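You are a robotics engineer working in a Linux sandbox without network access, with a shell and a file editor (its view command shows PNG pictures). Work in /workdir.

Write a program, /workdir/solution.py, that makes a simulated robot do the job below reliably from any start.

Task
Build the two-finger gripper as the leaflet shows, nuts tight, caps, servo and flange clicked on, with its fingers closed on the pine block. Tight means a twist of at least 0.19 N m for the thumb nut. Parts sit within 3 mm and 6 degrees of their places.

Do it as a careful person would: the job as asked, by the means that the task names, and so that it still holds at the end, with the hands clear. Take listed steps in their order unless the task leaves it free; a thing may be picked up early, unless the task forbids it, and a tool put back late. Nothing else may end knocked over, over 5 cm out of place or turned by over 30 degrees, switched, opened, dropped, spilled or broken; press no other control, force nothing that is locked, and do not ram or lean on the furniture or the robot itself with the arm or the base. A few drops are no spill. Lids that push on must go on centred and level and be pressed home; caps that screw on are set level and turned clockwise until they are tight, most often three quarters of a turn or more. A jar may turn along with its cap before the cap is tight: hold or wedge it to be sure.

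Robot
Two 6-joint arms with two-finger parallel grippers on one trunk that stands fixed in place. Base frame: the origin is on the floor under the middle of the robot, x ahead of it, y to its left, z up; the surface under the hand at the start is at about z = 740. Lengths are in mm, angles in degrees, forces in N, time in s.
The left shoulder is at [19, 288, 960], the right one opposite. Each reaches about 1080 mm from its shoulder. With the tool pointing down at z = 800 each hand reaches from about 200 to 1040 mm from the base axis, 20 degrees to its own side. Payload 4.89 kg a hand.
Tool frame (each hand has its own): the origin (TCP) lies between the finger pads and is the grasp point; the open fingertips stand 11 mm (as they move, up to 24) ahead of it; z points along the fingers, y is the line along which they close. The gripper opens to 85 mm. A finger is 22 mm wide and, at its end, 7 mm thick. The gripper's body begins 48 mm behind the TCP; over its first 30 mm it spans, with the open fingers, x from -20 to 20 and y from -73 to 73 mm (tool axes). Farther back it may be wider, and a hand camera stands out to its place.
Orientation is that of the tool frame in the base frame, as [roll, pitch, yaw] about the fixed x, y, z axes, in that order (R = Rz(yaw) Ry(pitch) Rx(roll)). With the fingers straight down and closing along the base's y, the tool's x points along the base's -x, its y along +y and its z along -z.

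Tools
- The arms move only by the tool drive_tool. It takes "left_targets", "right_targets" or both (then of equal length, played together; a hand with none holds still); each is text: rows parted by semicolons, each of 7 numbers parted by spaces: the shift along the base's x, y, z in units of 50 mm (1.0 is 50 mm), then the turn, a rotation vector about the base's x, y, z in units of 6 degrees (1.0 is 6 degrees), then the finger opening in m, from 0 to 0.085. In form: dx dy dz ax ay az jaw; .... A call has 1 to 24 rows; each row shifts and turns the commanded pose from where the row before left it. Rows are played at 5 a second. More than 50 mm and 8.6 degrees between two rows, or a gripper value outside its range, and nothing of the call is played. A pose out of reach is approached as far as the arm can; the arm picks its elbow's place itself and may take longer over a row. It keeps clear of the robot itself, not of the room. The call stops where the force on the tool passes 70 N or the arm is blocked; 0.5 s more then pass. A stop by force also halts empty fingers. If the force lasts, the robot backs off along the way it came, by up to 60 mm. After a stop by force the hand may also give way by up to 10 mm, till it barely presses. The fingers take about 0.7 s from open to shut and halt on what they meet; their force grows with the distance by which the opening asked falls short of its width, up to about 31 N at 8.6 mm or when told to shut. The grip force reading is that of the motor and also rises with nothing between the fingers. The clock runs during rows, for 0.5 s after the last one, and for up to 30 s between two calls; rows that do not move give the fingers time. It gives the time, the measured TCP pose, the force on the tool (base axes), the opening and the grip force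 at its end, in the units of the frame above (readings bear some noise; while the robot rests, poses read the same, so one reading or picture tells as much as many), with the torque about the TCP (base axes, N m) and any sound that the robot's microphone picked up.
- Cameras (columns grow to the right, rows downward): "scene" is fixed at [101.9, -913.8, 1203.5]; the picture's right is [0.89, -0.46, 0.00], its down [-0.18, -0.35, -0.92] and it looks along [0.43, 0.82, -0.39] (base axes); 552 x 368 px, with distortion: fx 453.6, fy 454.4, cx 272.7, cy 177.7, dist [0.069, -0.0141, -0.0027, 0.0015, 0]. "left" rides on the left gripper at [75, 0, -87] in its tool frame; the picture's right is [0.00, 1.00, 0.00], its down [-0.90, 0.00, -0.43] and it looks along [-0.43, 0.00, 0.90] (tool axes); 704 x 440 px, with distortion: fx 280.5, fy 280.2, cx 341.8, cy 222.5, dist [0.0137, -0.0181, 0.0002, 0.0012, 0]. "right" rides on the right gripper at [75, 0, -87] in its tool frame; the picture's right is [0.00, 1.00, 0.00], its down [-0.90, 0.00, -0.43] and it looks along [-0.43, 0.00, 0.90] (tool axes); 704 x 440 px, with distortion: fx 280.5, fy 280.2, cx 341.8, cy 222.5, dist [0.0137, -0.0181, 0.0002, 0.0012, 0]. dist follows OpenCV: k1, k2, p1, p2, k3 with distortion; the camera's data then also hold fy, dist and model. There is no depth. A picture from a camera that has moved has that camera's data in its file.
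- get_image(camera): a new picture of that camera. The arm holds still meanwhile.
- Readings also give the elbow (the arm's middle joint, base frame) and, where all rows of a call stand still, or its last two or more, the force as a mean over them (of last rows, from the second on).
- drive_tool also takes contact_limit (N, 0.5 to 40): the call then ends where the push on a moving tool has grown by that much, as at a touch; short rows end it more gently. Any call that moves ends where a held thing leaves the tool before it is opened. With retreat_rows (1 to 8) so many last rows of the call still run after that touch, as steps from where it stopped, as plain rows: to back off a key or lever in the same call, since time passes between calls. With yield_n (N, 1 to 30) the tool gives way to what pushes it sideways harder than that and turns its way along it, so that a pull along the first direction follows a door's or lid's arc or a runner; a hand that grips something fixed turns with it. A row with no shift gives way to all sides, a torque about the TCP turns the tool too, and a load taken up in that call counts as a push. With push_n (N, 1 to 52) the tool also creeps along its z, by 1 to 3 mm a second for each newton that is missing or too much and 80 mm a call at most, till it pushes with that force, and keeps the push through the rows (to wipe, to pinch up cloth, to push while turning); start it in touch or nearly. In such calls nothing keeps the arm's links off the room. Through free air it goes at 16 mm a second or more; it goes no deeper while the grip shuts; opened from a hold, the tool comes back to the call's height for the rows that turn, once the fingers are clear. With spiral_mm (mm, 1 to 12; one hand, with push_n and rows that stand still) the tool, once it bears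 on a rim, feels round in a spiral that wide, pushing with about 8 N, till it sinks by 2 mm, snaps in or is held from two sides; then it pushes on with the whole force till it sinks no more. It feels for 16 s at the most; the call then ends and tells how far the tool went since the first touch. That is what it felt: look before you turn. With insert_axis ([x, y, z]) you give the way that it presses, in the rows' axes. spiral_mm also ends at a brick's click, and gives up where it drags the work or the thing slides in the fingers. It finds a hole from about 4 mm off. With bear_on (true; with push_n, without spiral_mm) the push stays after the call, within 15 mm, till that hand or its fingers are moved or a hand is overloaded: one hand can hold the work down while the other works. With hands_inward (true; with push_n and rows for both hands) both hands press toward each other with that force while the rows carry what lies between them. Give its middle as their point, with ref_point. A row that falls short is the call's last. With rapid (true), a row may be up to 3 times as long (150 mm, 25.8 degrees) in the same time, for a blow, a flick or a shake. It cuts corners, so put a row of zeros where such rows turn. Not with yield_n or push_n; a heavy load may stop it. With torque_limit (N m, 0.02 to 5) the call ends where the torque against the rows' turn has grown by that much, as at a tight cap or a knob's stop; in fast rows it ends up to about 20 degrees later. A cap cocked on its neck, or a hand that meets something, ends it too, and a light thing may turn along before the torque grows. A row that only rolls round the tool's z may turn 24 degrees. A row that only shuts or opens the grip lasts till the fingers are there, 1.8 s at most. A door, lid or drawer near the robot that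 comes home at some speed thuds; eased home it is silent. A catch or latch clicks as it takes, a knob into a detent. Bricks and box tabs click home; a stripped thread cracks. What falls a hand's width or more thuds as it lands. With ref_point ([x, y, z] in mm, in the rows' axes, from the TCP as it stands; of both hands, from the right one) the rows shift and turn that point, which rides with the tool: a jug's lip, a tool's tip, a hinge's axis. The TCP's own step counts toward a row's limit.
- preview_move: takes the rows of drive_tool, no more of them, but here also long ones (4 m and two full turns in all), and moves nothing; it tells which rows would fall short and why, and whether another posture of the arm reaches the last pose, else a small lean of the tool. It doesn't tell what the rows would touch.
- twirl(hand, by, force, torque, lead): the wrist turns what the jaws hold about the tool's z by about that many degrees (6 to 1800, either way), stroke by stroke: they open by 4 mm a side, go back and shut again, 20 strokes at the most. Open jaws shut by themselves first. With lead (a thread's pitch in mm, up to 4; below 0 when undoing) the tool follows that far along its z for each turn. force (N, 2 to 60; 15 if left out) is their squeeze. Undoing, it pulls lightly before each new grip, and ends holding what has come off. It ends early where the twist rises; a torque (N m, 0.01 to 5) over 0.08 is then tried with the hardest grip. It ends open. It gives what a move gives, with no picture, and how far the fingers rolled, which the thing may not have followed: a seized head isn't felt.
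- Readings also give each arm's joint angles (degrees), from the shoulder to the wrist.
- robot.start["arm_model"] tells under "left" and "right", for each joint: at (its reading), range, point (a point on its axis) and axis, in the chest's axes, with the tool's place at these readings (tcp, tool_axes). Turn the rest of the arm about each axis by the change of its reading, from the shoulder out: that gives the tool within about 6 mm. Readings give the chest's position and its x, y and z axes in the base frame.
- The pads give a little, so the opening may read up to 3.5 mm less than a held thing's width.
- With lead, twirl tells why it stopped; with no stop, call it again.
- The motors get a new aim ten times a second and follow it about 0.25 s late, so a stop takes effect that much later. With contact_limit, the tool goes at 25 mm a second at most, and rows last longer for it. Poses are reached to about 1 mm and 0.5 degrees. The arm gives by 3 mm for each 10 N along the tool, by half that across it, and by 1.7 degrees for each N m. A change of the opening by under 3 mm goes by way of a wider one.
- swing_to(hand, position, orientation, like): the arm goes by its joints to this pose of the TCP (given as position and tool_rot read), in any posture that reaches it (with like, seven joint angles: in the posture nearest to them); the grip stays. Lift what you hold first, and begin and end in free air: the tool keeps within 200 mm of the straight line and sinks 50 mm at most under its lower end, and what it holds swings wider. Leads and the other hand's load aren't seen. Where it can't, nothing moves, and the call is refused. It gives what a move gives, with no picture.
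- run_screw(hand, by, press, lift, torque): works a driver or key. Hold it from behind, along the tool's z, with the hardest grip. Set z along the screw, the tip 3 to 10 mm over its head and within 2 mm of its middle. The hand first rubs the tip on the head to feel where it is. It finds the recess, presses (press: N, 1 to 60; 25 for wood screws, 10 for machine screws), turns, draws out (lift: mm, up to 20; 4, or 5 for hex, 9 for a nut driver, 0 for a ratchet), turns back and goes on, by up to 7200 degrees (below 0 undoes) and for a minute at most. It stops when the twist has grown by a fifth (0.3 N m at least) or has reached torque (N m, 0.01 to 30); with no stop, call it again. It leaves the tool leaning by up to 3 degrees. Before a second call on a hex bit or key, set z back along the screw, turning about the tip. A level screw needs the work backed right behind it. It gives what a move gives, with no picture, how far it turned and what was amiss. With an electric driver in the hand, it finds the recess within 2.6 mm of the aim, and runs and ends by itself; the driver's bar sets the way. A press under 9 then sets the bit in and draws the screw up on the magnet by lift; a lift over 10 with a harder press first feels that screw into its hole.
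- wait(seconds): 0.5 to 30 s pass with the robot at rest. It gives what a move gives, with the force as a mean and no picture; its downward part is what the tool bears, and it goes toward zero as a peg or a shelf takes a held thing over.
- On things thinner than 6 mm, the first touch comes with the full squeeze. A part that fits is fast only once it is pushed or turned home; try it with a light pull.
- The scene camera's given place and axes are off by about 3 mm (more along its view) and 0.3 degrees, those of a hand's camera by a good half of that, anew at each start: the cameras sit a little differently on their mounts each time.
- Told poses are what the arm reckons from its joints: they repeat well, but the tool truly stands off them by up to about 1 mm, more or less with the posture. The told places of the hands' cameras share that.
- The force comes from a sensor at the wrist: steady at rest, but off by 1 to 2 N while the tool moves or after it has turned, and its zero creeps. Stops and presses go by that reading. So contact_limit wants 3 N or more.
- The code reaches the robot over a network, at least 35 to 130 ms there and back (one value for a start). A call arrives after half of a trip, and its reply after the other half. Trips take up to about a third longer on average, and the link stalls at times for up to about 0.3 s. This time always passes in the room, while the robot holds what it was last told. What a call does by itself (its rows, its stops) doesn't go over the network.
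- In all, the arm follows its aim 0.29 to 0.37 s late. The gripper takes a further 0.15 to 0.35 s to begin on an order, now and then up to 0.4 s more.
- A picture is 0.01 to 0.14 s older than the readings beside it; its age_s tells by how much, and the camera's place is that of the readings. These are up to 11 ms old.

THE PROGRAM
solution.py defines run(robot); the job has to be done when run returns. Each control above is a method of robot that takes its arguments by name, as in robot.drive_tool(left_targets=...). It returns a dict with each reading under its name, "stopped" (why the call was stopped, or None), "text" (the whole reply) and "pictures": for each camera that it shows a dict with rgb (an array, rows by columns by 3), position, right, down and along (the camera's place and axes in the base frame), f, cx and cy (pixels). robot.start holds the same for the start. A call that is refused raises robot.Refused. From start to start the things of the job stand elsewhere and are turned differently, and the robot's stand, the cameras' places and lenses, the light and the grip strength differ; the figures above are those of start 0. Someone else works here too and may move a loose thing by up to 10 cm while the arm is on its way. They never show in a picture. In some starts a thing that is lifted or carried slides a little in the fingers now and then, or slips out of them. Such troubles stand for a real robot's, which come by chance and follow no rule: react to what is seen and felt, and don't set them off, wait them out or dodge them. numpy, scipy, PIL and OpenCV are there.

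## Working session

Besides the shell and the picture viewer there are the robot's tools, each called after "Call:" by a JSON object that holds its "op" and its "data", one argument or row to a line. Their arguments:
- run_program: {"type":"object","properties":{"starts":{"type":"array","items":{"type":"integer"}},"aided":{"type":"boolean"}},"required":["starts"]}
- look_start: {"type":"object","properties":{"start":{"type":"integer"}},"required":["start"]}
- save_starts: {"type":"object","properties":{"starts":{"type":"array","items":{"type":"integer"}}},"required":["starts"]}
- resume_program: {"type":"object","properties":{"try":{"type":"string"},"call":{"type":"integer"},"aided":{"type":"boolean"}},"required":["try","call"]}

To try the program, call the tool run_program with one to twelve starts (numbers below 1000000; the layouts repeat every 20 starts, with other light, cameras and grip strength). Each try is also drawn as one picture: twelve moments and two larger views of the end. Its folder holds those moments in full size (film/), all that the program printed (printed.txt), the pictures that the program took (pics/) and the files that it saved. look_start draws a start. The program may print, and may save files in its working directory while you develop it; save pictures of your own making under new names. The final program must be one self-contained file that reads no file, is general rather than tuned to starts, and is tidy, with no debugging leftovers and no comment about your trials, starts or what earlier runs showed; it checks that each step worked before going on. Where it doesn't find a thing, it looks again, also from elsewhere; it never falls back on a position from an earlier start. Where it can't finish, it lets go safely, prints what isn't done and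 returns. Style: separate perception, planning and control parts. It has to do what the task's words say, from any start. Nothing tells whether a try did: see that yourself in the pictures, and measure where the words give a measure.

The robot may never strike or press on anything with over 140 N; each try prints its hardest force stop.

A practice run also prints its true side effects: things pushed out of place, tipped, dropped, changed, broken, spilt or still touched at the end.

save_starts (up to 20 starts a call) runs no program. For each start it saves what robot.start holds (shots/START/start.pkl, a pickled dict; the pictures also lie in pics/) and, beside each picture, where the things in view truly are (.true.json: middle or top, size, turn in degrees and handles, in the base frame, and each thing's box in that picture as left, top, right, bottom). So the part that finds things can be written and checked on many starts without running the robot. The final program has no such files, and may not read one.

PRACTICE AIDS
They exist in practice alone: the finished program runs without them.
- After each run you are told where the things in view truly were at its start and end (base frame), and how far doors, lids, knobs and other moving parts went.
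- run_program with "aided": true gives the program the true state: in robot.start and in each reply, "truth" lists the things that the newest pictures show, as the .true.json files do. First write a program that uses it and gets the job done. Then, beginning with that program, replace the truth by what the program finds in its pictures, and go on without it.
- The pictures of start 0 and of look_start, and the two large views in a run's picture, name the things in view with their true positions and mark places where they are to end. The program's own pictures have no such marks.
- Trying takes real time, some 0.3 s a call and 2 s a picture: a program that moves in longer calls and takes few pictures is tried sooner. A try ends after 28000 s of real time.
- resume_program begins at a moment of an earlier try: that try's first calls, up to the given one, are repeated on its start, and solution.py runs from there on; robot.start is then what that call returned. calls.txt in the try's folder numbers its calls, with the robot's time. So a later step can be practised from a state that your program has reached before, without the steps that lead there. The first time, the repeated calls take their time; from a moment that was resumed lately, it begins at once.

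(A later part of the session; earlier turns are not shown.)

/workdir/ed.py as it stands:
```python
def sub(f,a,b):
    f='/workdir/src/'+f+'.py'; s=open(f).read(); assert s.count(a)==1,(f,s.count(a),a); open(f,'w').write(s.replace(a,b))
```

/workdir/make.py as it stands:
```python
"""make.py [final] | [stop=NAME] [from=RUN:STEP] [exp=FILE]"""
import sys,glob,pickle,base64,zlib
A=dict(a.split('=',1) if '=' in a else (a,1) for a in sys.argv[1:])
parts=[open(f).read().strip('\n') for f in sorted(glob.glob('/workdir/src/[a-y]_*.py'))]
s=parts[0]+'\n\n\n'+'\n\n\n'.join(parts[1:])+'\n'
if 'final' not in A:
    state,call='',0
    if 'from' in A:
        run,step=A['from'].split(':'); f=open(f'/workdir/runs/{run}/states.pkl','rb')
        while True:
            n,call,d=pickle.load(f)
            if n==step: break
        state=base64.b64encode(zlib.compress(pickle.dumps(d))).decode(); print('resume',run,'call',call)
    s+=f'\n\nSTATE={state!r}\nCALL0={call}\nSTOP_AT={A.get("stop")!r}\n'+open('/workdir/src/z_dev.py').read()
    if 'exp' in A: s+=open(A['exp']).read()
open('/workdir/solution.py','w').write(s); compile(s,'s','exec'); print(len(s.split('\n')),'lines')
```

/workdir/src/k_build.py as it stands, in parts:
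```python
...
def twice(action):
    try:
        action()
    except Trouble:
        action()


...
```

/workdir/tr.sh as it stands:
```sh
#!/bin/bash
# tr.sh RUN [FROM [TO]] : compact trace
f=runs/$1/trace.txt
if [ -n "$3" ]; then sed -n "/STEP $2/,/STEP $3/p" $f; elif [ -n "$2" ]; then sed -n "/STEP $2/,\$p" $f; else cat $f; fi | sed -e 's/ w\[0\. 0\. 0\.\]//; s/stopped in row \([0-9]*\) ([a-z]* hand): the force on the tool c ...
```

```bash
cd /workdir && for r in runs/0{20,21,23,27}_*; do echo -n "$(basename $r | sed s/_start/:/) "; awk '/^STEP/{s=$0; sub(/^STEP /,"",s); sub(/ call.*/,"",s)} /TROUBLE.*(slipped|shifted)/{k=($0~/slipped/)?"S":"h"; printf "%s[%s] ", k, s; w=1} w&&/^ hunt/{for(i=1;i<=NF;i++) if($i=="tilt") printf "t%s/l%s ", $(i+1), $(i+3); w=0}' $r/trace.txt; echo; done | awk 'NF>1' | cut -c1-200
```

```text
020:31 S[red gear link] t1/l-0.1 
020:33 S[rear thumb nut] t1/l-1.1 
020:35 S[gear cover] t14/l-0.1 S[red pad] t26/l10.3 
020:36 h[front red cap] t1/l0.4 
020:37 S[rear thumb nut] t1/l-0.6 h[servo] t1/l0.4 
021:40 S[front red cap] t90/l1.0 S[front red cap] t175/l-0.1 
021:41 S[red plain link] t1/l-0.4 S[rear thumb nut] t2/l-0.3 
021:43 S[rear thumb nut] t2/l-0.4 S[rear thumb nut] t3/l34.1 S[rear thumb nut] t4/l34.0 S[rear thumb nut] t5/l33.9 S[rear thumb nut] t3/l34.0 S[rear thumb nut] t4/l33.9 S[rear thumb nut] t4/l34.0 S[re
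021:47 S[rear blue cap] t1/l0.0 
021:50 S[blue plain link] t2/l0.2 S[gear cover] t0/l9.9 S[blue finger] t90/l25.6 
021:54 S[red plain link] t101/l1.2 S[flange] t0/l0.2 
023:50 S[front thumb nut] t3/l-4.1 S[front thumb nut] 
023:53 h[red finger] t1/l-0.9 
023:58 S[red finger] t1/l-0.6 
023:70 S[blue gear link] t0/l10.0 S[front red cap] t131/l-1.2 
027:1 S[drive pinion] t1/l0.4 S[front blue cap] t175/l-0.0 
027:13 S[drive pinion] t129/l-0.6 
027:16 S[blue gear link] t0/l0.3 S[blue gear link] t16/l0.3 
027:9 S[gear cover] t0/l0.1 
```

```bash
cd /workdir && ls runs/027_start1 runs/027_start1/film | tr '\n' ' '; python - <<'E'
from ed import sub
sub('k_build','''        twice(builder.close_fingers)
    except Trouble as trouble:''','''        twice(builder.close_fingers)
    except (Trouble, ValueError, cv2.error) as trouble:''')
E
python make.py
```

```text
runs/027_start1: calls.txt film film.png pics printed.txt solution.py states.pkl trace.txt views.pkl  runs/027_start1/film: 00_0s.png 01_57s.png 02_101s.png 03_163s.png 04_264s.png 05_429s.png 06_590s.png 07_901s.png 08_1150s.png 09_1414s.png 10_1657s.png 11_1941s.png 2621 lines
```

Call:
{"op": "run_program", "data": {
  "starts": [61,62,63,64,65,66,67,68,69,72,74,75]
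}}

```text
start 61: the program ran to its end; ended at 1257 s after 550 calls; force stops 0; side effects: none; picture: runs/028_start61/film.png
truly, at the start (base frame, mm): blue gear link middle [572.0, 322.0, 754.0], turned 66.0 degrees; plain link middle [736.0, 205.0, 754.0], turned 49.0 degrees; blue finger middle [426.0, 165.0, 756.0], turned -52.0 degrees; finger pad middle [639.0, 157.0, 752.0], turned 169.0 degrees; red gear link middle [426.0, -309.0, 754.0], turned 66.0 degrees; plain link middle [489.0, -498.0, 754.0], turned 19.0 degrees; red finger middle [437.0, -415.0, 756.0], turned -14.0 degrees; finger pad middle [511.0, -571.0, 752.0], turned -170.0 degrees; drive pinion middle [446.0, 309.0, 752.0], turned -40.0 degrees; gear cover middle [642.0, 483.0, 747.0], turned -172.0 degrees; pine block middle [684.0, -336.0, 786.0], turned 115.0 degrees; pivot cap middle [739.0, 139.0, 748.0], turned -163.0 degrees; pivot cap middle [593.0, 209.0, 748.0], turned 5.0 degrees; thumb nut middle [417.0, 255.0, 749.0], turned -7.0 degrees; pivot cap middle [384.0, -34.0, 748.0], turned 179.0 degrees; pivot cap middle [471.0, -17.0, 748.0], turned 3.0 degrees
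truly, at the end (base frame, mm): blue gear link middle [628.0, -26.0, 770.0], turned -59.0 degrees; plain link middle [621.0, -71.0, 770.0], turned -60.0 degrees; blue finger middle [640.0, -111.0, 782.0], turned -91.0 degrees; finger pad middle [632.0, -156.0, 788.0], turned -90.0 degrees; red gear link middle [561.0, -25.0, 770.0], turned -121.0 degrees; plain link middle [569.0, -70.0, 770.0], turned -121.0 degrees; red finger middle [549.0, -111.0, 782.0], turned -89.0 degrees; finger pad middle [557.0, -155.0, 788.0], turned -90.0 degrees; gear cover middle [595.0, 2.0, 774.0], turned -90.0 degrees; pine block middle [595.0, -175.0, 796.0], turned 90.0 degrees; pivot cap middle [635.0, -94.0, 784.0], turned 66.0 degrees; pivot cap middle [555.0, -94.0, 784.0], turned -15.0 degrees; thumb nut middle [595.0, 72.0, 783.0], turned -152.0 degrees; pivot cap middle [542.0, -57.0, 784.0], turned -96.0 degrees; pivot cap middle [647.0, -57.0, 784.0], turned 53.0 degrees; thumb nut middle [595.0, -68.0, 783.0], turned 62.0 degrees
calls 550 step end real 1637

start 62: the program ran to its end; ended at 1764 s after 775 calls; force stops 0; side effects: none; picture: runs/028_start62/film.png
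truly, at the start (base frame, mm): blue gear link middle [836.0, 249.0, 754.0], turned -19.0 degrees; plain link middle [414.0, 3.0, 754.0], turned 24.0 degrees; blue finger middle [588.0, 257.0, 756.0], turned -67.0 degrees; finger pad middle [395.0, -95.0, 752.0], turned -25.0 degrees; red gear link middle [459.0, -535.0, 754.0], turned 65.0 degrees; plain link middle [732.0, -352.0, 754.0], turned 71.0 degrees; red finger middle [467.0, -375.0, 756.0], turned 69.0 degrees; finger pad middle [588.0, -393.0, 752.0], turned 104.0 degrees; drive pinion middle [535.0, -275.0, 752.0], turned -99.0 degrees; gear cover middle [648.0, 446.0, 747.0], turned -83.0 degrees; pine block middle [613.0, -481.0, 786.0], turned -170.0 degrees; pivot cap middle [412.0, 215.0, 748.0], turned 119.0 degrees; pivot cap middle [694.0, 237.0, 748.0], turned 35.0 degrees; thumb nut middle [493.0, 308.0, 749.0], turned -70.0 degrees; pivot cap middle [586.0, -277.0, 748.0], turned -18.0 degrees; pivot cap middle [400.0, -346.0, 748.0], turned 176.0 degrees
truly, at the end (base frame, mm): blue gear link middle [628.0, -26.0, 770.0], turned -59.0 degrees; plain link middle [564.0, -67.0, 770.0], turned -133.0 degrees; blue finger middle [640.0, -111.0, 782.0], turned -91.0 degrees; finger pad middle [632.0, -156.0, 788.0], turned -90.0 degrees; red gear link middle [562.0, -26.0, 770.0], turned -120.0 degrees; plain link middle [621.0, -71.0, 770.0], turned -60.0 degrees; red finger middle [485.0, -102.0, 755.0], turned -103.0 degrees; finger pad middle [557.0, -150.0, 778.0], turned 90.0 degrees; gear cover middle [595.0, 2.0, 774.0], turned -90.0 degrees; pine block middle [595.0, -175.0, 796.0], turned -90.0 degrees; pivot cap middle [635.0, -95.0, 784.0], turned 65.0 degrees; pivot cap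 middle [647.0, -57.0, 784.0], turned 10.0 degrees; thumb nut middle [595.0, 72.0, 783.0], turned -45.0 degrees; pivot cap middle [546.0, -87.0, 784.0], turned -34.0 degrees; pivot cap middle [543.0, -57.0, 784.0], turned 180.0 degrees; thumb nut middle [595.0, -68.0, 783.0], turned 143.0 degrees
calls 775 step end real 2442

start 63: the program ran to its end; ended at 1249 s after 558 calls; force stops 0; side effects: none; picture: runs/028_start63/film.png
truly, at the start (base frame, mm): blue gear link middle [619.0, 290.0, 754.0], turned -122.0 degrees; plain link middle [277.0, 235.0, 754.0], turned -96.0 degrees; blue finger middle [385.0, 208.0, 756.0], turned 179.0 degrees; finger pad middle [523.0, 271.0, 752.0], turned 28.0 degrees; red gear link middle [633.0, -310.0, 754.0], turned 46.0 degrees; plain link middle [376.0, -200.0, 754.0], turned -56.0 degrees; red finger middle [416.0, -402.0, 756.0], turned -106.0 degrees; finger pad middle [310.0, -325.0, 752.0], turned 118.0 degrees; drive pinion middle [349.0, 86.0, 752.0], turned -88.0 degrees; gear cover middle [401.0, 355.0, 747.0], turned -144.0 degrees; pine block middle [653.0, -507.0, 786.0], turned 2.0 degrees; pivot cap middle [638.0, 16.0, 748.0], turned -140.0 degrees; pivot cap middle [497.0, 169.0, 748.0], turned -98.0 degrees; thumb nut middle [616.0, 128.0, 749.0], turned 143.0 degrees; pivot cap middle [385.0, -33.0, 748.0], turned -130.0 degrees; pivot cap middle [366.0, -139.0, 748.0], turned 51.0 degrees
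truly, at the end (base frame, mm): blue gear link middle [528.0, -26.0, 770.0], turned -59.0 degrees; plain link middle [469.0, -70.0, 770.0], turned -121.0 degrees; blue finger middle [541.0, -111.0, 782.0], turned -90.0 degrees; finger pad middle [458.0, -155.0, 788.0], turned -90.0 degrees; red gear link middle [461.0, -25.0, 770.0], turned -121.0 degrees; plain link middle [521.0, -71.0, 770.0], turned -59.0 degrees; red finger middle [449.0, -111.0, 782.0], turned -89.0 degrees; finger pad middle [533.0, -156.0, 788.0], turned -90.0 degrees; gear cover middle [495.0, 2.0, 774.0], turned -90.0 degrees; pine block middle [496.0, -175.0, 796.0], turned -90.0 degrees; pivot cap middle [535.0, -94.0, 784.0], turned 179.0 degrees; pivot cap middle [442.0, -57.0, 784.0], turned 168.0 degrees; thumb nut middle [495.0, -68.0, 783.0], turned 100.0 degrees; pivot cap middle [455.0, -94.0, 784.0], turned 122.0 degrees; pivot cap middle [547.0, -57.0, 784.0], turned 54.0 degrees; thumb nut middle [495.0, 72.0, 783.0], turned 42.0 degrees
calls 558 step end real 1628

start 64: the program ran to its end; ended at 1230 s after 530 calls; force stops 0; side effects: none; picture: runs/028_start64/film.png
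truly, at the start (base frame, mm): blue gear link middle [666.0, 301.0, 754.0], turned 8.0 degrees; plain link middle [580.0, 241.0, 754.0], turned 92.0 degrees; blue finger middle [494.0, 173.0, 756.0], turned -102.0 degrees; finger pad middle [413.0, 394.0, 752.0], turned -30.0 degrees; red gear link middle [661.0, -362.0, 754.0], turned -167.0 degrees; plain link middle [457.0, -537.0, 754.0], turned -161.0 degrees; red finger middle [527.0, -455.0, 756.0], turned -87.0 degrees; finger pad middle [474.0, -343.0, 752.0], turned -13.0 degrees; drive pinion middle [415.0, -105.0, 752.0], turned 158.0 degrees; gear cover middle [420.0, 193.0, 747.0], turned -89.0 degrees; pine block middle [728.0, -538.0, 786.0], turned 39.0 degrees; pivot cap middle [451.0, 47.0, 748.0], turned 22.0 degrees; pivot cap middle [598.0, 374.0, 748.0], turned 71.0 degrees; thumb nut middle [502.0, 295.0, 749.0], turned -5.0 degrees; pivot cap middle [479.0, -12.0, 748.0], turned 174.0 degrees; pivot cap middle [475.0, -433.0, 748.0], turned -18.0 degrees
truly, at the end (base frame, mm): blue gear link middle [628.0, -76.0, 770.0], turned -59.0 degrees; plain link middle [621.0, -121.0, 770.0], turned -60.0 degrees; blue finger middle [640.0, -161.0, 782.0], turned -91.0 degrees; finger pad middle [632.0, -206.0, 788.0], turned 90.0 degrees; red gear link middle [562.0, -75.0, 770.0], turned -121.0 degrees; plain link middle [569.0, -120.0, 770.0], turned -121.0 degrees; red finger middle [549.0, -161.0, 782.0], turned -90.0 degrees; finger pad middle [557.0, -205.0, 788.0], turned 90.0 degrees; gear cover middle [595.0, -48.0, 774.0], turned -90.0 degrees; pine block middle [594.0, -225.0, 796.0], turned 90.0 degrees; pivot cap middle [543.0, -107.0, 784.0], turned -105.0 degrees; pivot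 cap middle [555.0, -144.0, 784.0], turned 6.0 degrees; thumb nut middle [595.0, 22.0, 783.0], turned 4.0 degrees; pivot cap middle [635.0, -144.0, 784.0], turned -138.0 degrees; pivot cap middle [647.0, -107.0, 784.0], turned 1.0 degrees; thumb nut middle [595.0, -118.0, 783.0], turned 150.0 degrees
calls 530 step end real 1610

start 65: the program ran to its end; ended at 1148 s after 482 calls; force stops 0; side effects: none; picture: runs/028_start65/film.png
truly, at the start (base frame, mm): blue gear link middle [602.0, 268.0, 754.0], turned 118.0 degrees; plain link middle [662.0, -93.0, 754.0], turned -68.0 degrees; blue finger middle [433.0, 262.0, 756.0], turned -75.0 degrees; finger pad middle [394.0, 136.0, 752.0], turned 0.0 degrees; red gear link middle [619.0, -269.0, 754.0], turned -131.0 degrees; plain link middle [351.0, -253.0, 754.0], turned -90.0 degrees; red finger middle [577.0, -485.0, 756.0], turned 55.0 degrees; finger pad middle [393.0, -539.0, 752.0], turned 37.0 degrees; drive pinion middle [514.0, 277.0, 752.0], turned -75.0 degrees; gear cover middle [429.0, 433.0, 747.0], turned -20.0 degrees; pine block middle [436.0, -402.0, 786.0], turned 85.0 degrees; pivot cap middle [366.0, 299.0, 748.0], turned 41.0 degrees; pivot cap middle [353.0, 259.0, 748.0], turned -175.0 degrees; thumb nut middle [377.0, -56.0, 749.0], turned -78.0 degrees; pivot cap middle [407.0, -120.0, 748.0], turned 53.0 degrees; thumb nut middle [398.0, -12.0, 749.0], turned 178.0 degrees
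truly, at the end (base frame, mm): blue gear link middle [578.0, 24.0, 770.0], turned -60.0 degrees; plain link middle [571.0, -21.0, 770.0], turned -60.0 degrees; blue finger middle [590.0, -61.0, 782.0], turned -91.0 degrees; finger pad middle [507.0, -105.0, 788.0], turned -90.0 degrees; red gear link middle [512.0, 25.0, 770.0], turned -121.0 degrees; plain link middle [519.0, -20.0, 770.0], turned -121.0 degrees; red finger middle [499.0, -61.0, 782.0], turned -89.0 degrees; finger pad middle [582.0, -106.0, 788.0], turned 90.0 degrees; gear cover middle [545.0, 52.0, 774.0], turned -90.0 degrees; pine block middle [545.0, -125.0, 796.0], turned 90.0 degrees; pivot cap middle [505.0, -44.0, 784.0], turned 22.0 degrees; pivot cap middle [493.0, -7.0, 784.0], turned -119.0 degrees; thumb nut middle [545.0, -18.0, 783.0], turned -87.0 degrees; pivot cap middle [585.0, -44.0, 784.0], turned 115.0 degrees; pivot cap middle [597.0, -7.0, 784.0], turned 178.0 degrees; thumb nut middle [545.0, 122.0, 783.0], turned -136.0 degrees
calls 482 step end real 1522

start 66: the program ran to its end; ended at 1161 s after 494 calls; force stops 0; side effects: none; picture: runs/028_start66/film.png
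truly, at the start (base frame, mm): blue gear link middle [738.0, 333.0, 754.0], turned 31.0 degrees; plain link middle [727.0, 26.0, 754.0], turned 117.0 degrees; blue finger middle [537.0, 233.0, 756.0], turned -120.0 degrees; finger pad middle [400.0, -81.0, 752.0], turned 27.0 degrees; red gear link middle [699.0, -302.0, 754.0], turned -87.0 degrees; plain link middle [409.0, -183.0, 754.0], turned 90.0 degrees; red finger middle [692.0, -494.0, 756.0], turned -119.0 degrees; finger pad middle [452.0, 53.0, 752.0], turned 105.0 degrees; drive pinion middle [384.0, -277.0, 752.0], turned -137.0 degrees; gear cover middle [534.0, 418.0, 747.0], turned 142.0 degrees; pine block middle [516.0, -504.0, 786.0], turned -19.0 degrees; pivot cap middle [646.0, 182.0, 748.0], turned -54.0 degrees; pivot cap middle [390.0, 125.0, 748.0], turned 157.0 degrees; thumb nut middle [486.0, -141.0, 749.0], turned 162.0 degrees; pivot cap middle [368.0, -167.0, 748.0], turned -118.0 degrees; pivot cap middle [462.0, -378.0, 748.0], turned -33.0 degrees
truly, at the end (base frame, mm): blue gear link middle [628.0, -26.0, 770.0], turned -59.0 degrees; plain link middle [621.0, -71.0, 770.0], turned -60.0 degrees; blue finger middle [640.0, -111.0, 782.0], turned -91.0 degrees; finger pad middle [557.0, -156.0, 788.0], turned 90.0 degrees; red gear link middle [562.0, -25.0, 770.0], turned -120.0 degrees; plain link middle [569.0, -70.0, 770.0], turned -121.0 degrees; red finger middle [549.0, -111.0, 782.0], turned -90.0 degrees; gear cover middle [595.0, 2.0, 774.0], turned -90.0 degrees; pine block middle [594.0, -175.0, 796.0], turned 90.0 degrees; pivot cap middle [635.0, -94.0, 784.0], turned -109.0 degrees; pivot cap middle [543.0, -57.0, 784.0], turned 168.0 degrees; thumb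 nut middle [595.0, -68.0, 783.0], turned 147.0 degrees; pivot cap middle [647.0, -57.0, 784.0], turned 173.0 degrees; pivot cap middle [555.0, -94.0, 784.0], turned 70.0 degrees; thumb nut middle [595.0, 72.0, 783.0], turned 8.0 degrees; servo motor middle [607.0, 17.0, 796.0], turned -90.0 degrees
calls 494 step end real 1525

start 67: the program ran to its end; ended at 1231 s after 546 calls; force stops 0; side effects: none; picture: runs/028_start67/film.png
truly, at the start (base frame, mm): blue gear link middle [514.0, 304.0, 754.0], turned -6.0 degrees; plain link middle [639.0, 130.0, 754.0], turned -63.0 degrees; blue finger middle [354.0, 383.0, 756.0], turned 103.0 degrees; finger pad middle [345.0, 252.0, 752.0], turned -75.0 degrees; red gear link middle [602.0, -346.0, 754.0], turned -80.0 degrees; plain link middle [407.0, -335.0, 754.0], turned 126.0 degrees; red finger middle [411.0, -248.0, 756.0], turned 178.0 degrees; finger pad middle [289.0, -231.0, 752.0], turned 132.0 degrees; drive pinion middle [298.0, 122.0, 752.0], turned 108.0 degrees; gear cover middle [553.0, 427.0, 747.0], turned 166.0 degrees; pine block middle [451.0, -498.0, 786.0], turned -17.0 degrees; pivot cap middle [407.0, 360.0, 748.0], turned -92.0 degrees; pivot cap middle [564.0, 223.0, 748.0], turned 145.0 degrees; thumb nut middle [369.0, 32.0, 749.0], turned 81.0 degrees; pivot cap middle [393.0, 201.0, 748.0], turned 39.0 degrees; pivot cap middle [650.0, -210.0, 748.0], turned 43.0 degrees
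truly, at the end (base frame, mm): blue gear link middle [528.0, 24.0, 770.0], turned -59.0 degrees; plain link middle [521.0, -21.0, 770.0], turned -59.0 degrees; blue finger middle [541.0, -61.0, 782.0], turned -90.0 degrees; finger pad middle [533.0, -105.0, 788.0], turned 90.0 degrees; red gear link middle [462.0, 24.0, 770.0], turned -121.0 degrees; plain link middle [469.0, -21.0, 770.0], turned -120.0 degrees; red finger middle [450.0, -61.0, 782.0], turned -89.0 degrees; finger pad middle [458.0, -106.0, 788.0], turned 90.0 degrees; gear cover middle [495.0, 52.0, 774.0], turned -90.0 degrees; pine block middle [496.0, -125.0, 796.0], turned 90.0 degrees; pivot cap middle [547.0, -7.0, 784.0], turned -88.0 degrees; pivot cap middle [443.0, -7.0, 784.0], turned 156.0 degrees; thumb nut middle [495.0, -18.0, 783.0], turned 66.0 degrees; pivot cap middle [456.0, -44.0, 784.0], turned 66.0 degrees; pivot cap middle [535.0, -44.0, 784.0], turned 62.0 degrees; thumb nut middle [495.0, 122.0, 783.0], turned 83.0 degrees
calls 546 step end real 1705

start 68: the program ran to its end; ended at 1089 s after 493 calls; force stops 0; side effects: none; picture: runs/028_start68/film.png
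truly, at the start (base frame, mm): blue gear link middle [699.0, 241.0, 754.0], turned -142.0 degrees; plain link middle [440.0, 11.0, 754.0], turned -167.0 degrees; blue finger middle [407.0, 324.0, 756.0], turned -61.0 degrees; finger pad middle [494.0, 438.0, 752.0], turned 122.0 degrees; red gear link middle [420.0, -273.0, 754.0], turned -98.0 degrees; plain link middle [568.0, -381.0, 754.0], turned -82.0 degrees; red finger middle [446.0, -426.0, 756.0], turned -76.0 degrees; finger pad middle [513.0, -325.0, 752.0], turned 160.0 degrees; drive pinion middle [728.0, -111.0, 752.0], turned -110.0 degrees; gear cover middle [667.0, 387.0, 747.0], turned 134.0 degrees; pine block middle [620.0, -567.0, 786.0], turned 8.0 degrees; pivot cap middle [421.0, 146.0, 748.0], turned -74.0 degrees; pivot cap middle [530.0, 177.0, 748.0], turned 126.0 degrees; thumb nut middle [493.0, 294.0, 749.0], turned -44.0 degrees; pivot cap middle [647.0, -337.0, 748.0], turned -62.0 degrees; pivot cap middle [600.0, -300.0, 748.0], turned -73.0 degrees
truly, at the end (base frame, mm): blue gear link middle [628.0, -26.0, 770.0], turned -60.0 degrees; plain link middle [569.0, -71.0, 770.0], turned -121.0 degrees; blue finger middle [640.0, -112.0, 782.0], turned -91.0 degrees; finger pad middle [557.0, -155.0, 788.0], turned -90.0 degrees; red gear link middle [562.0, -25.0, 770.0], turned -121.0 degrees; plain link middle [621.0, -71.0, 770.0], turned -60.0 degrees; red finger middle [549.0, -111.0, 782.0], turned -90.0 degrees; finger pad middle [632.0, -156.0, 788.0], turned 90.0 degrees; gear cover middle [595.0, 2.0, 774.0], turned -90.0 degrees; pine block middle [594.0, -175.0, 796.0], turned 90.0 degrees; pivot cap middle [555.0, -94.0, 784.0], turned -78.0 degrees; pivot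 cap middle [543.0, -57.0, 784.0], turned 167.0 degrees; thumb nut middle [595.0, 72.0, 783.0], turned -13.0 degrees; pivot cap middle [635.0, -95.0, 784.0], turned -88.0 degrees; pivot cap middle [647.0, -58.0, 784.0], turned -22.0 degrees; thumb nut middle [595.0, -68.0, 783.0], turned 176.0 degrees
calls 493 step end real 1423

start 69: the program ran to its end; ended at 1114 s after 499 calls; force stops 0; side effects: none; picture: runs/028_start69/film.png
truly, at the start (base frame, mm): blue gear link middle [707.0, 402.0, 754.0], turned -104.0 degrees; plain link middle [535.0, 273.0, 754.0], turned -88.0 degrees; blue finger middle [673.0, 216.0, 756.0], turned -60.0 degrees; finger pad middle [530.0, 361.0, 752.0], turned -176.0 degrees; red gear link middle [678.0, -467.0, 754.0], turned -166.0 degrees; plain link middle [393.0, -538.0, 754.0], turned 37.0 degrees; red finger middle [483.0, -341.0, 756.0], turned -100.0 degrees; finger pad middle [614.0, -240.0, 752.0], turned -167.0 degrees; drive pinion middle [684.0, 78.0, 752.0], turned 42.0 degrees; gear cover middle [461.0, 486.0, 747.0], turned -21.0 degrees; pine block middle [367.0, -259.0, 786.0], turned -101.0 degrees; pivot cap middle [333.0, -91.0, 748.0], turned 139.0 degrees; pivot cap middle [435.0, -34.0, 748.0], turned -139.0 degrees; thumb nut middle [409.0, 89.0, 749.0], turned -56.0 degrees; pivot cap middle [388.0, -12.0, 748.0], turned -78.0 degrees; pivot cap middle [388.0, -61.0, 748.0], turned 59.0 degrees
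truly, at the end (base frame, mm): blue gear link middle [578.0, 24.0, 770.0], turned -59.0 degrees; plain link middle [519.0, -20.0, 770.0], turned -121.0 degrees; blue finger middle [590.0, -61.0, 782.0], turned -91.0 degrees; finger pad middle [507.0, -105.0, 788.0], turned 90.0 degrees; red gear link middle [512.0, 24.0, 770.0], turned -121.0 degrees; plain link middle [571.0, -20.0, 770.0], turned -59.0 degrees; red finger middle [499.0, -61.0, 782.0], turned -90.0 degrees; finger pad middle [582.0, -105.0, 788.0], turned -90.0 degrees; gear cover middle [545.0, 52.0, 774.0], turned -90.0 degrees; pine block middle [544.0, -125.0, 796.0], turned -90.0 degrees; pivot cap middle [598.0, -7.0, 784.0], turned -169.0 degrees; pivot cap middle [585.0, -44.0, 784.0], turned -88.0 degrees; thumb nut middle [545.0, 122.0, 783.0], turned -3.0 degrees; pivot cap middle [493.0, -7.0, 784.0], turned -8.0 degrees; pivot cap middle [505.0, -44.0, 784.0], turned 84.0 degrees; thumb nut middle [545.0, -18.0, 783.0], turned -59.0 degrees
calls 499 step end real 1555

start 72: the program ran to its end; ended at 1466 s after 655 calls; force stops 0; side effects: none; picture: runs/028_start72/film.png
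truly, at the start (base frame, mm): blue gear link middle [555.0, 632.0, 754.0], turned -161.0 degrees; plain link middle [680.0, 330.0, 754.0], turned 108.0 degrees; blue finger middle [579.0, 439.0, 756.0], turned -43.0 degrees; finger pad middle [462.0, 385.0, 752.0], turned -119.0 degrees; red gear link middle [701.0, -181.0, 754.0], turned 101.0 degrees; plain link middle [578.0, -138.0, 754.0], turned -177.0 degrees; red finger middle [505.0, -224.0, 756.0], turned -92.0 degrees; finger pad middle [526.0, -403.0, 752.0], turned 71.0 degrees; drive pinion middle [402.0, 123.0, 752.0], turned 38.0 degrees; gear cover middle [819.0, 452.0, 747.0], turned -62.0 degrees; pine block middle [601.0, -313.0, 786.0], turned -9.0 degrees; pivot cap middle [449.0, 327.0, 748.0], turned 31.0 degrees; pivot cap middle [529.0, 358.0, 748.0], turned 122.0 degrees; thumb nut middle [454.0, 38.0, 749.0], turned 132.0 degrees; pivot cap middle [381.0, -109.0, 748.0], turned 132.0 degrees; pivot cap middle [463.0, -37.0, 748.0], turned 15.0 degrees
truly, at the end (base frame, mm): blue gear link middle [627.0, 124.0, 770.0], turned -62.0 degrees; plain link middle [620.0, 78.0, 770.0], turned -62.0 degrees; blue finger middle [639.0, 37.0, 782.0], turned -89.0 degrees; finger pad middle [632.0, -7.0, 788.0], turned 90.0 degrees; red gear link middle [562.0, 124.0, 770.0], turned -119.0 degrees; plain link middle [569.0, 79.0, 770.0], turned -119.0 degrees; red finger middle [550.0, 38.0, 782.0], turned -90.0 degrees; finger pad middle [557.0, -6.0, 788.0], turned 90.0 degrees; drive pinion middle [607.0, 177.0, 768.0], turned 102.0 degrees; gear cover middle [595.0, 152.0, 774.0], turned -90.0 degrees; pine block middle [595.0, -25.0, 796.0], turned 90.0 degrees; pivot cap middle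 [545.0, 92.0, 784.0], turned 75.0 degrees; pivot cap middle [556.0, 55.0, 784.0], turned 105.0 degrees; thumb nut middle [595.0, 222.0, 783.0], turned -144.0 degrees; pivot cap middle [644.0, 91.0, 784.0], turned 148.0 degrees; pivot cap middle [633.0, 54.0, 784.0], turned 107.0 degrees
calls 655 step end real 2005

start 74: the program ran to its end; ended at 1589 s after 707 calls; force stops 0; side effects: none; picture: runs/028_start74/film.png
truly, at the start (base frame, mm): blue gear link middle [629.0, 376.0, 754.0], turned -133.0 degrees; plain link middle [334.0, 11.0, 754.0], turned -16.0 degrees; blue finger middle [478.0, 328.0, 756.0], turned -97.0 degrees; finger pad middle [284.0, 391.0, 752.0], turned -2.0 degrees; red gear link middle [609.0, -45.0, 754.0], turned 95.0 degrees; plain link middle [583.0, -168.0, 754.0], turned -4.0 degrees; red finger middle [567.0, -338.0, 756.0], turned -71.0 degrees; finger pad middle [356.0, -315.0, 752.0], turned -109.0 degrees; drive pinion middle [354.0, 157.0, 752.0], turned -94.0 degrees; gear cover middle [416.0, 519.0, 747.0], turned -166.0 degrees; pine block middle [496.0, -484.0, 786.0], turned 119.0 degrees; pivot cap middle [332.0, 431.0, 748.0], turned 169.0 degrees; pivot cap middle [387.0, -68.0, 748.0], turned -38.0 degrees; thumb nut middle [348.0, 297.0, 749.0], turned 162.0 degrees; pivot cap middle [333.0, -49.0, 748.0], turned -135.0 degrees; pivot cap middle [401.0, -200.0, 748.0], turned -102.0 degrees
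truly, at the end (base frame, mm): blue gear link middle [528.0, 74.0, 770.0], turned -59.0 degrees; plain link middle [521.0, 30.0, 770.0], turned -60.0 degrees; blue finger middle [540.0, -11.0, 782.0], turned -91.0 degrees; finger pad middle [532.0, -55.0, 788.0], turned 90.0 degrees; red gear link middle [461.0, 75.0, 770.0], turned -121.0 degrees; plain link middle [469.0, 30.0, 770.0], turned -121.0 degrees; red finger middle [449.0, -11.0, 782.0], turned -90.0 degrees; finger pad middle [457.0, -55.0, 788.0], turned -90.0 degrees; gear cover middle [495.0, 102.0, 774.0], turned -90.0 degrees; pine block middle [494.0, -75.0, 796.0], turned 90.0 degrees; pivot cap middle [534.0, 6.0, 784.0], turned 13.0 degrees; pivot cap middle [547.0, 43.0, 784.0], turned -32.0 degrees; thumb nut middle [495.0, 32.0, 783.0], turned 103.0 degrees; pivot cap middle [442.0, 43.0, 784.0], turned -4.0 degrees; pivot cap middle [455.0, 6.0, 784.0], turned -45.0 degrees; thumb nut middle [495.0, 172.0, 783.0], turned 85.0 degrees
calls 707 step end real 2104

start 75: the program ran to its end; ended at 1222 s after 522 calls; force stops 0; side effects: none; picture: runs/028_start75/film.png
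truly, at the start (base frame, mm): blue gear link middle [658.0, 279.0, 754.0], turned 5.0 degrees; plain link middle [795.0, 304.0, 754.0], turned -139.0 degrees; blue finger middle [548.0, 330.0, 756.0], turned -85.0 degrees; finger pad middle [761.0, 397.0, 752.0], turned -62.0 degrees; red gear link middle [728.0, -304.0, 754.0], turned 75.0 degrees; plain link middle [631.0, -470.0, 754.0], turned -65.0 degrees; red finger middle [543.0, -354.0, 756.0], turned 23.0 degrees; finger pad middle [758.0, -422.0, 752.0], turned -8.0 degrees; drive pinion middle [462.0, 215.0, 752.0], turned 157.0 degrees; gear cover middle [531.0, 481.0, 747.0], turned -31.0 degrees; pine block middle [519.0, -544.0, 786.0], turned 50.0 degrees; pivot cap middle [415.0, -49.0, 748.0], turned -124.0 degrees; pivot cap middle [679.0, 200.0, 748.0], turned -163.0 degrees; thumb nut middle [474.0, -42.0, 749.0], turned 155.0 degrees; pivot cap middle [494.0, -245.0, 748.0], turned 102.0 degrees; pivot cap middle [423.0, -258.0, 748.0], turned -78.0 degrees
truly, at the end (base frame, mm): blue gear link middle [629.0, 24.0, 770.0], turned -58.0 degrees; plain link middle [621.0, -21.0, 770.0], turned -58.0 degrees; blue finger middle [641.0, -61.0, 782.0], turned -91.0 degrees; finger pad middle [558.0, -106.0, 788.0], turned 90.0 degrees; red gear link middle [562.0, 24.0, 770.0], turned -121.0 degrees; plain link middle [569.0, -21.0, 770.0], turned -120.0 degrees; red finger middle [550.0, -61.0, 782.0], turned -89.0 degrees; finger pad middle [633.0, -105.0, 788.0], turned 90.0 degrees; gear cover middle [595.0, 52.0, 774.0], turned -90.0 degrees; pine block middle [596.0, -125.0, 796.0], turned 90.0 degrees; pivot cap middle [543.0, -7.0, 784.0], turned -53.0 degrees; pivot cap middle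 [636.0, -44.0, 784.0], turned 24.0 degrees; thumb nut middle [595.0, -18.0, 783.0], turned 133.0 degrees; pivot cap middle [648.0, -7.0, 784.0], turned 18.0 degrees; pivot cap middle [556.0, -44.0, 784.0], turned 38.0 degrees; thumb nut middle [595.0, 122.0, 783.0], turned 141.0 degrees
calls 522 step end real 1607
```

```bash
cd /workdir; W=150 ./tr.sh 028_start62 "red finger" "blue finger" | grep -E "STEP|TROUBLE|hunt |pick|held|followed|goal|mounted|swing|LOOK.*(confirm|line_up)" | head -60; grep -E "mounted red finger|^ finger|mounted.*red (pad|cap)" runs/028_start62/trace.txt | cut -c1-130
```

```text
STEP red finger call 287 real 1105 cpu 44
 pick right [ 465.99 -375.32 755.42] yaw 69 tilt 0 cost 15.4 gap 6 pinch [98.6 13.9 13. ] 0 
 pick right [ 467.46 -374.51 755.42] yaw 69 tilt 0 cost 13.3 gap 6 pinch [98.6 13.9 13. ] 0 
 held [-0.17 0.17 -0.05 0.01 -0.11 -0.17] 0.88
 299 LOOK 64 ['line_up', 'h', 'mount', 'do']
 held [-0.03 0.11 -0.16 0.02 -0.38 0.22] 0.83
 followed [-0.03 0.11 -0.16 0.02 -0.38 0.22] 0.83
 mounted red gear link [ 0.05 -23.78 16.3 ] -43.69 was [ 0.05 -23.78 16.3 ] -41.90 0.26
 mounted red plain link [ 37.02 -12.02 16.3 ] -40.87 was [ 37.01 -12.04 16.3 ] -41.65 0.61
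 goal [ 549.22 -150.17 803.42] -89.59 tilt 0.51
 307 LOOK 65 ['look_from', 'confirm', 'mount', 'do']
 mounted red finger [ 42.94 -61.69 26.3 ] 0.46 was [ 41.34 -60.4 26.3 ] 0.41 0.51
STEP blue finger call 307 real 1159 cpu 44
 mounted red finger [ 42.94 -61.69  26.3 ] 0.46 was [ 41.34 -60.4   26.3 ] 0.41 0.51
 mounted red finger [ 42.11 -58.25  26.3 ] -1.69 was [ 42.94 -61.69  26.3 ] 0.46 0.35
 mounted red finger [ 42.45 -59.08  26.3 ] -0.88 was [ 42.94 -61.69  26.3 ] 0.46 0.28
 mounted red finger [ 42.44 -59.03  26.3 ] -0.94 was [ 42.94 -61.69  26.3 ] 0.46 0.32
 mounted red finger [ 39.55 -62.05  26.3 ] -0.71 was [ 40.94 -60.53  26.3 ] -0.32 0.18
 mounted rear red cap [ 40.71 -60.55  36.3 ] 134.68 was [ 40.94 -60.53  36.3 ] 134.68 0.80
 mounted red finger [ 42.33 -59.35  26.3 ] -0.32 was [ 40.94 -60.53  26.3 ] -0.32 0.20
 mounted front red cap [ 77.99 -48.93  36.3 ] 74.68 was [ 78.01 -48.73  36.3 ] 74.68 0.60
 mounted red finger [ 40.72 -58.86  26.3 ] 0.18 was [ 41.09 -60.36  26.3 ] -0.32 0.09
 mounted red pad [139.46 -46.74  36.3 ] -179.73 was [139.77 -47.01  36.3 ] 179.68 0.48
 mounted red pad [144.68 -40.77  36.3 ] -1.00 was [145.82 -38.78  36.3 ] -0.32 0.42
 finger red [30.79  3.05]
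 finger blue [30.01  4.2 ]
 mounted red pad [144.22 -32.68  36.3 ] -0.64 was [144.68 -40.77  36.3 ] -1.00 0.45
 finger red [30.72 -5.21]
 finger blue [30.52  0.66]
```

```bash
cd /workdir && export OMP_NUM_THREADS=1; W=140 ./tr.sh 028_start62 "red finger" "rear red cap" | sed -n '/LOOK 64/,$p' | grep -vE "^ (bed|held|mounted red (gear|plain))" | head -34; W=140 ./tr.sh 028_start62 "blue finger" "red pad" | grep -E "STEP|TROUBLE|swing|hunt |line_up|look_at_links" | head -40; cat t15.py; python t15.py 028_start62 64 65
```

```text
 299 LOOK 64 ['line_up', 'h', 'mount', 'do']
 followed [-0.03 0.11 -0.16 0.02 -0.38 0.22] 0.83
 goal [ 549.22 -150.17 803.42] -89.59 tilt 0.51
 300 t831.1 r n1 d[ 1.11 -0.42 -4.73] w[0.39 0.03 0.32] j0.0 -> [ 550.5 -150.3 824.4] y-89.8 F [0.4, -0.1, -0.6] o 8.0 21.6 
 301 t832.1 r n1 d[-1.02 0.11 0. ] w[-0.08 0.03 0.17] j0.0 -> [ 548.9 -150. 824. ] y-89.8 F [0.2, -0.2, -0.6] o 8.0 21.5 
 settled [ 0.32 -0.17 0.92] [-0.1 0.14 0.22]
 302 t834.5 r n13 d[ 0. 0. -24.58] j0.0 {'cl': 7} -> [ 549.6 -150.2 813. ] y-89.5 F [0.0, 0.4, -1.3] o 8.0 21.9 STOP r9 
 303 t837.5 r n11 d[ 0. 0. -15.58] j0.0 {'cl': 15} -> [ 549.4 -150.5 805.1] y-89.2 F [-0.5, -0.1, 1.7] o 8.0 21.6 STOP r11 
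 304 t839.0 r n1 d[0. 0. 0.] j14.0 -> [ 549.2 -149.6 804.6] y-89.5 F [0.2, -0.1, 0.7] o 14.4 0.1 
 305 t840.1 r n2 d[-0.05 -0.31 30. ] j14.0 -> [ 549.2 -149.6 834.9] y-89.5 F [0.4, 0.2, -0.4] o 14.4 0.0 
 306 t841.9 r n5 d[ 0.38 0.15 23.36] w[-0.1 0.14 0.22] j85.0 -> [ 549.2 -150. 858.2] y-89.5 F [-0.3, 0.1, 0.1] o 85.2 0.1 
 307 LOOK 65 ['look_from', 'confirm', 'mount', 'do']
 mounted red finger [ 42.94 -61.69 26.3 ] 0.46 was [ 41.34 -60.4 26.3 ] 0.41 0.51
STEP blue finger call 307 real 1159 cpu 44
 308 t846.5 r n18 d[-139.23 -539.83 180.99] w[-0.46 -0.18 34.32] j85.0 -> [ 410.5 -689.9 1039. ] y-55.1 F [0.6, -1.3, 1.4] o 85.2 0.1 
 pick left [587.48 257.96 755.42] yaw -67 tilt 0 cost 16.9 gap 6 pinch [ 98.6 -13.9 13. ] 0 
 310 t852.6 l n24 d[ 187.69 -476.15 -207.31] w[ 0. 0. -122.22] j85.0 -> [597.6 213.7 831.8] y-66.3 F [1.3, 2.0, 0.4] o 84.8 0.1 
 311 t853.5 l n1 d[0. 0. 0.] j85.0 -> [597.5 213.8 831.9] y-66.3 F [1.0, 1.6, 0.3] o 84.8 0.0 
 312 LOOK 66 ['look_from', 'approach', 'do', 'build']
 pick left [587.98 257.98 755.42] yaw -67 tilt 0 cost 13.4 gap 6 pinch [ 98.6 -13.9 13. ] 0 
 314 t856.3 l n4 d[ 0.59 0.04 -25. ] w[0. 0. 0.11] j19.0 -> [598. 214. 807.2] y-66.3 F [1.3, 1.2, 0.9] o 19.2 0.1 
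 settled [ 0.02 -0.89 -0.49] [ 0.32 0.03 -0.54]
 315 t858.5 l n7 d[ 0. 0. -30.49] j19.0 {'cl': 5.0} -> [597.8 213.8 775.8] y-66.3 F [0.2, -1.0, -0.6] o 19.2 0.1 
 316 t860.2 l n3 d[0. 0. 0.] j0.0 -> [597.8 213.9 775.9] y-66.3 F [-0.1, -0.3, -0.4] o 8.0 21.9 
 317 LOOK 67 ['take', 'do', 'build', 'stepwise']
 318 t861.6 l n2 d[ 0. 0. 14.] j0.0 {'cl': 14} -> [597.7 213.7 790.1] y-66.3 F [-0.2, 0.1, -1.8] o 8.0 21.6 
 319 t867.7 l n24 d[ 43.62 -362.39 49.89] w[ -0.49 -0.2 -23.89] j0.0 -> [ 640.8 -149.4 839.7] y-90.5 F [0.1, 1.6, -0.5] o 8.0 21.6 
 320 t869.1 l n3 d[ 0. 0. -12.] j0.0 {'cl': 12} -> [ 641.1 -149.3 827.9] y-90.5 F [0.3, -0.7, -1.0] o 8.0 22.3 
 321 LOOK 68 ['line_up', 'h', 'mount', 'do']
 followed [-0.33 -0.07 -0.24 -0.03 -0.89 -0.11] 0.83
 mounted blue gear link [-0.04 24.12 16.3 ] 43.08 was [-0.04 24.12 16.3 ] 42.07 0.27
 mounted blue plain link [37.07 12. 16.3 ] 41.90 was [37.08 12. 16.3 ] 41.92 0.54
 goal [ 641.57 -148.83 802.36] -90.25 tilt 0.06
 322 t870.3 l n1 d[-0.05 -0.43 -4.75] w[ 0.88 -0.02 -0.06] j0.0 -> [ 640.9 -149.4 822.9] y-90.5 F [0.7, -0.2, -0.6] o 8.0 22.5 
STEP blue finger call 307 real 1159 cpu 44
 321 LOOK 68 ['line_up', 'h', 'mount', 'do']
STEP rear red cap call 329 real 1217 cpu 46
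 343 LOOK 72 ['line_up', 'h', 'mount', 'do']
 349 LOOK 73 ['line_up', 'h', 'mount', 'do']
 355 LOOK 74 ['line_up', 'h', 'mount', 'do']
TROUBLE 360 the rear red cap doesn't go home
TROUBLE 362 the pivot cap has slipped
 hunt pivot cap site [460.37 -32.8 ] -> [426.68 -98.91 749.3 ] bed [ 89.31 -168.41 9.88] tilt 89 low 1.8 grade 0.98
 hunt pivot cap site [426.68 -98.91] -> [426.76 -99.05 749.05] bed [ 89.45 -168.33 9.63] tilt 92 low 1.4 grade 0.95
 382 LOOK 83 ['look_from', 'look_at_links', 'straighten_links', 'do']
 swing red gear link 3 -41.9 -> -32.8
 384 LOOK 84 ['look_from', 'look_at_links', 'straighten_links', 'do']
 swing blue gear link 3 42.1 -> 33.0
 392 LOOK 85 ['look_from', 'look_at_links', 'straighten_links', 'do']
 swing red gear link 3 -32.8 -> -31.7
 394 LOOK 86 ['look_from', 'look_at_links', 'straighten_links', 'do']
 swing blue gear link 3 33.0 -> 33.2
 404 LOOK 87 ['look_from', 'look_at_links', 'straighten_links', 'do']
 swing red gear link 3 -31.7 -> -41.9
 406 LOOK 88 ['look_from', 'look_at_links', 'straighten_links', 'do']
 swing blue gear link 3 33.2 -> 39.6
TROUBLE 424 the pivot cap was put down
 hunt pivot cap site [ 449.78 -150.32] -> [ 422.52 -162.04 748.2 ] bed [ 152.44 -172.67 8.79] tilt 176 low 0.5 grade 0.94
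TROUBLE 449 the pivot cap was put down
 hunt pivot cap site [ 418.82 -180.97] -> [ 418.78 -179.99 748.26] bed [ 170.38 -176.43 8.85] tilt 92 low 0.6 grade 1.07
TROUBLE 474 the pivot cap was put down
 hunt pivot cap site [ 420.68 -180.78] -> [ 420.65 -181.28 747.54] bed [ 171.67 -174.57 8.12] tilt 1 low 0.3 grade 1.02
 496 LOOK 109 ['line_up', 'h', 'mount', 'do']
STEP front red cap call 502 real 1765 cpu 135
 514 LOOK 113 ['line_up', 'h', 'mount', 'do']
STEP rear blue cap call 520 real 1796 cpu 136
TROUBLE 532 the pivot cap has slipped
 hunt pivot cap site [433.14 171.95] -> [409.07 165.81 748.1 ] bed [-175.44 -185.62 8.69] tilt 92 low 0.4 grade 1.05
 546 LOOK 121 ['look_from', 'look_at_links', 'straighten_links', 'do']
 swing red gear link 5 -41.9 -> -42.1
 548 LOOK 122 ['look_from', 'look_at_links', 'straighten_links', 'do']
 swing blue gear link 3 39.6 -> 39.7
TROUBLE 565 the pivot cap was put down
 hunt pivot cap site [419.86 179.4 ] -> [420.71 180.39 747.16] bed [-190. -173.96 7.75] tilt 1 low -0.2 grade 0.99
from dev import *
ks=[int(k) for k in sys.argv[2:]]
import itertools
cnt=itertools.count()
V=runviews(sys.argv[1],lambda p:next(cnt) in ks)
ims=[(255*(V[k].rgb/255.)**.7).astype(np.uint8) for k in ks]
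while len(ims)%2: ims.append(ims[0]*0)
Image.fromarray(np.vstack([np.hstack(ims[k:k+2]) for k in range(0,len(ims),2)])).save('tmp/a.png')
```

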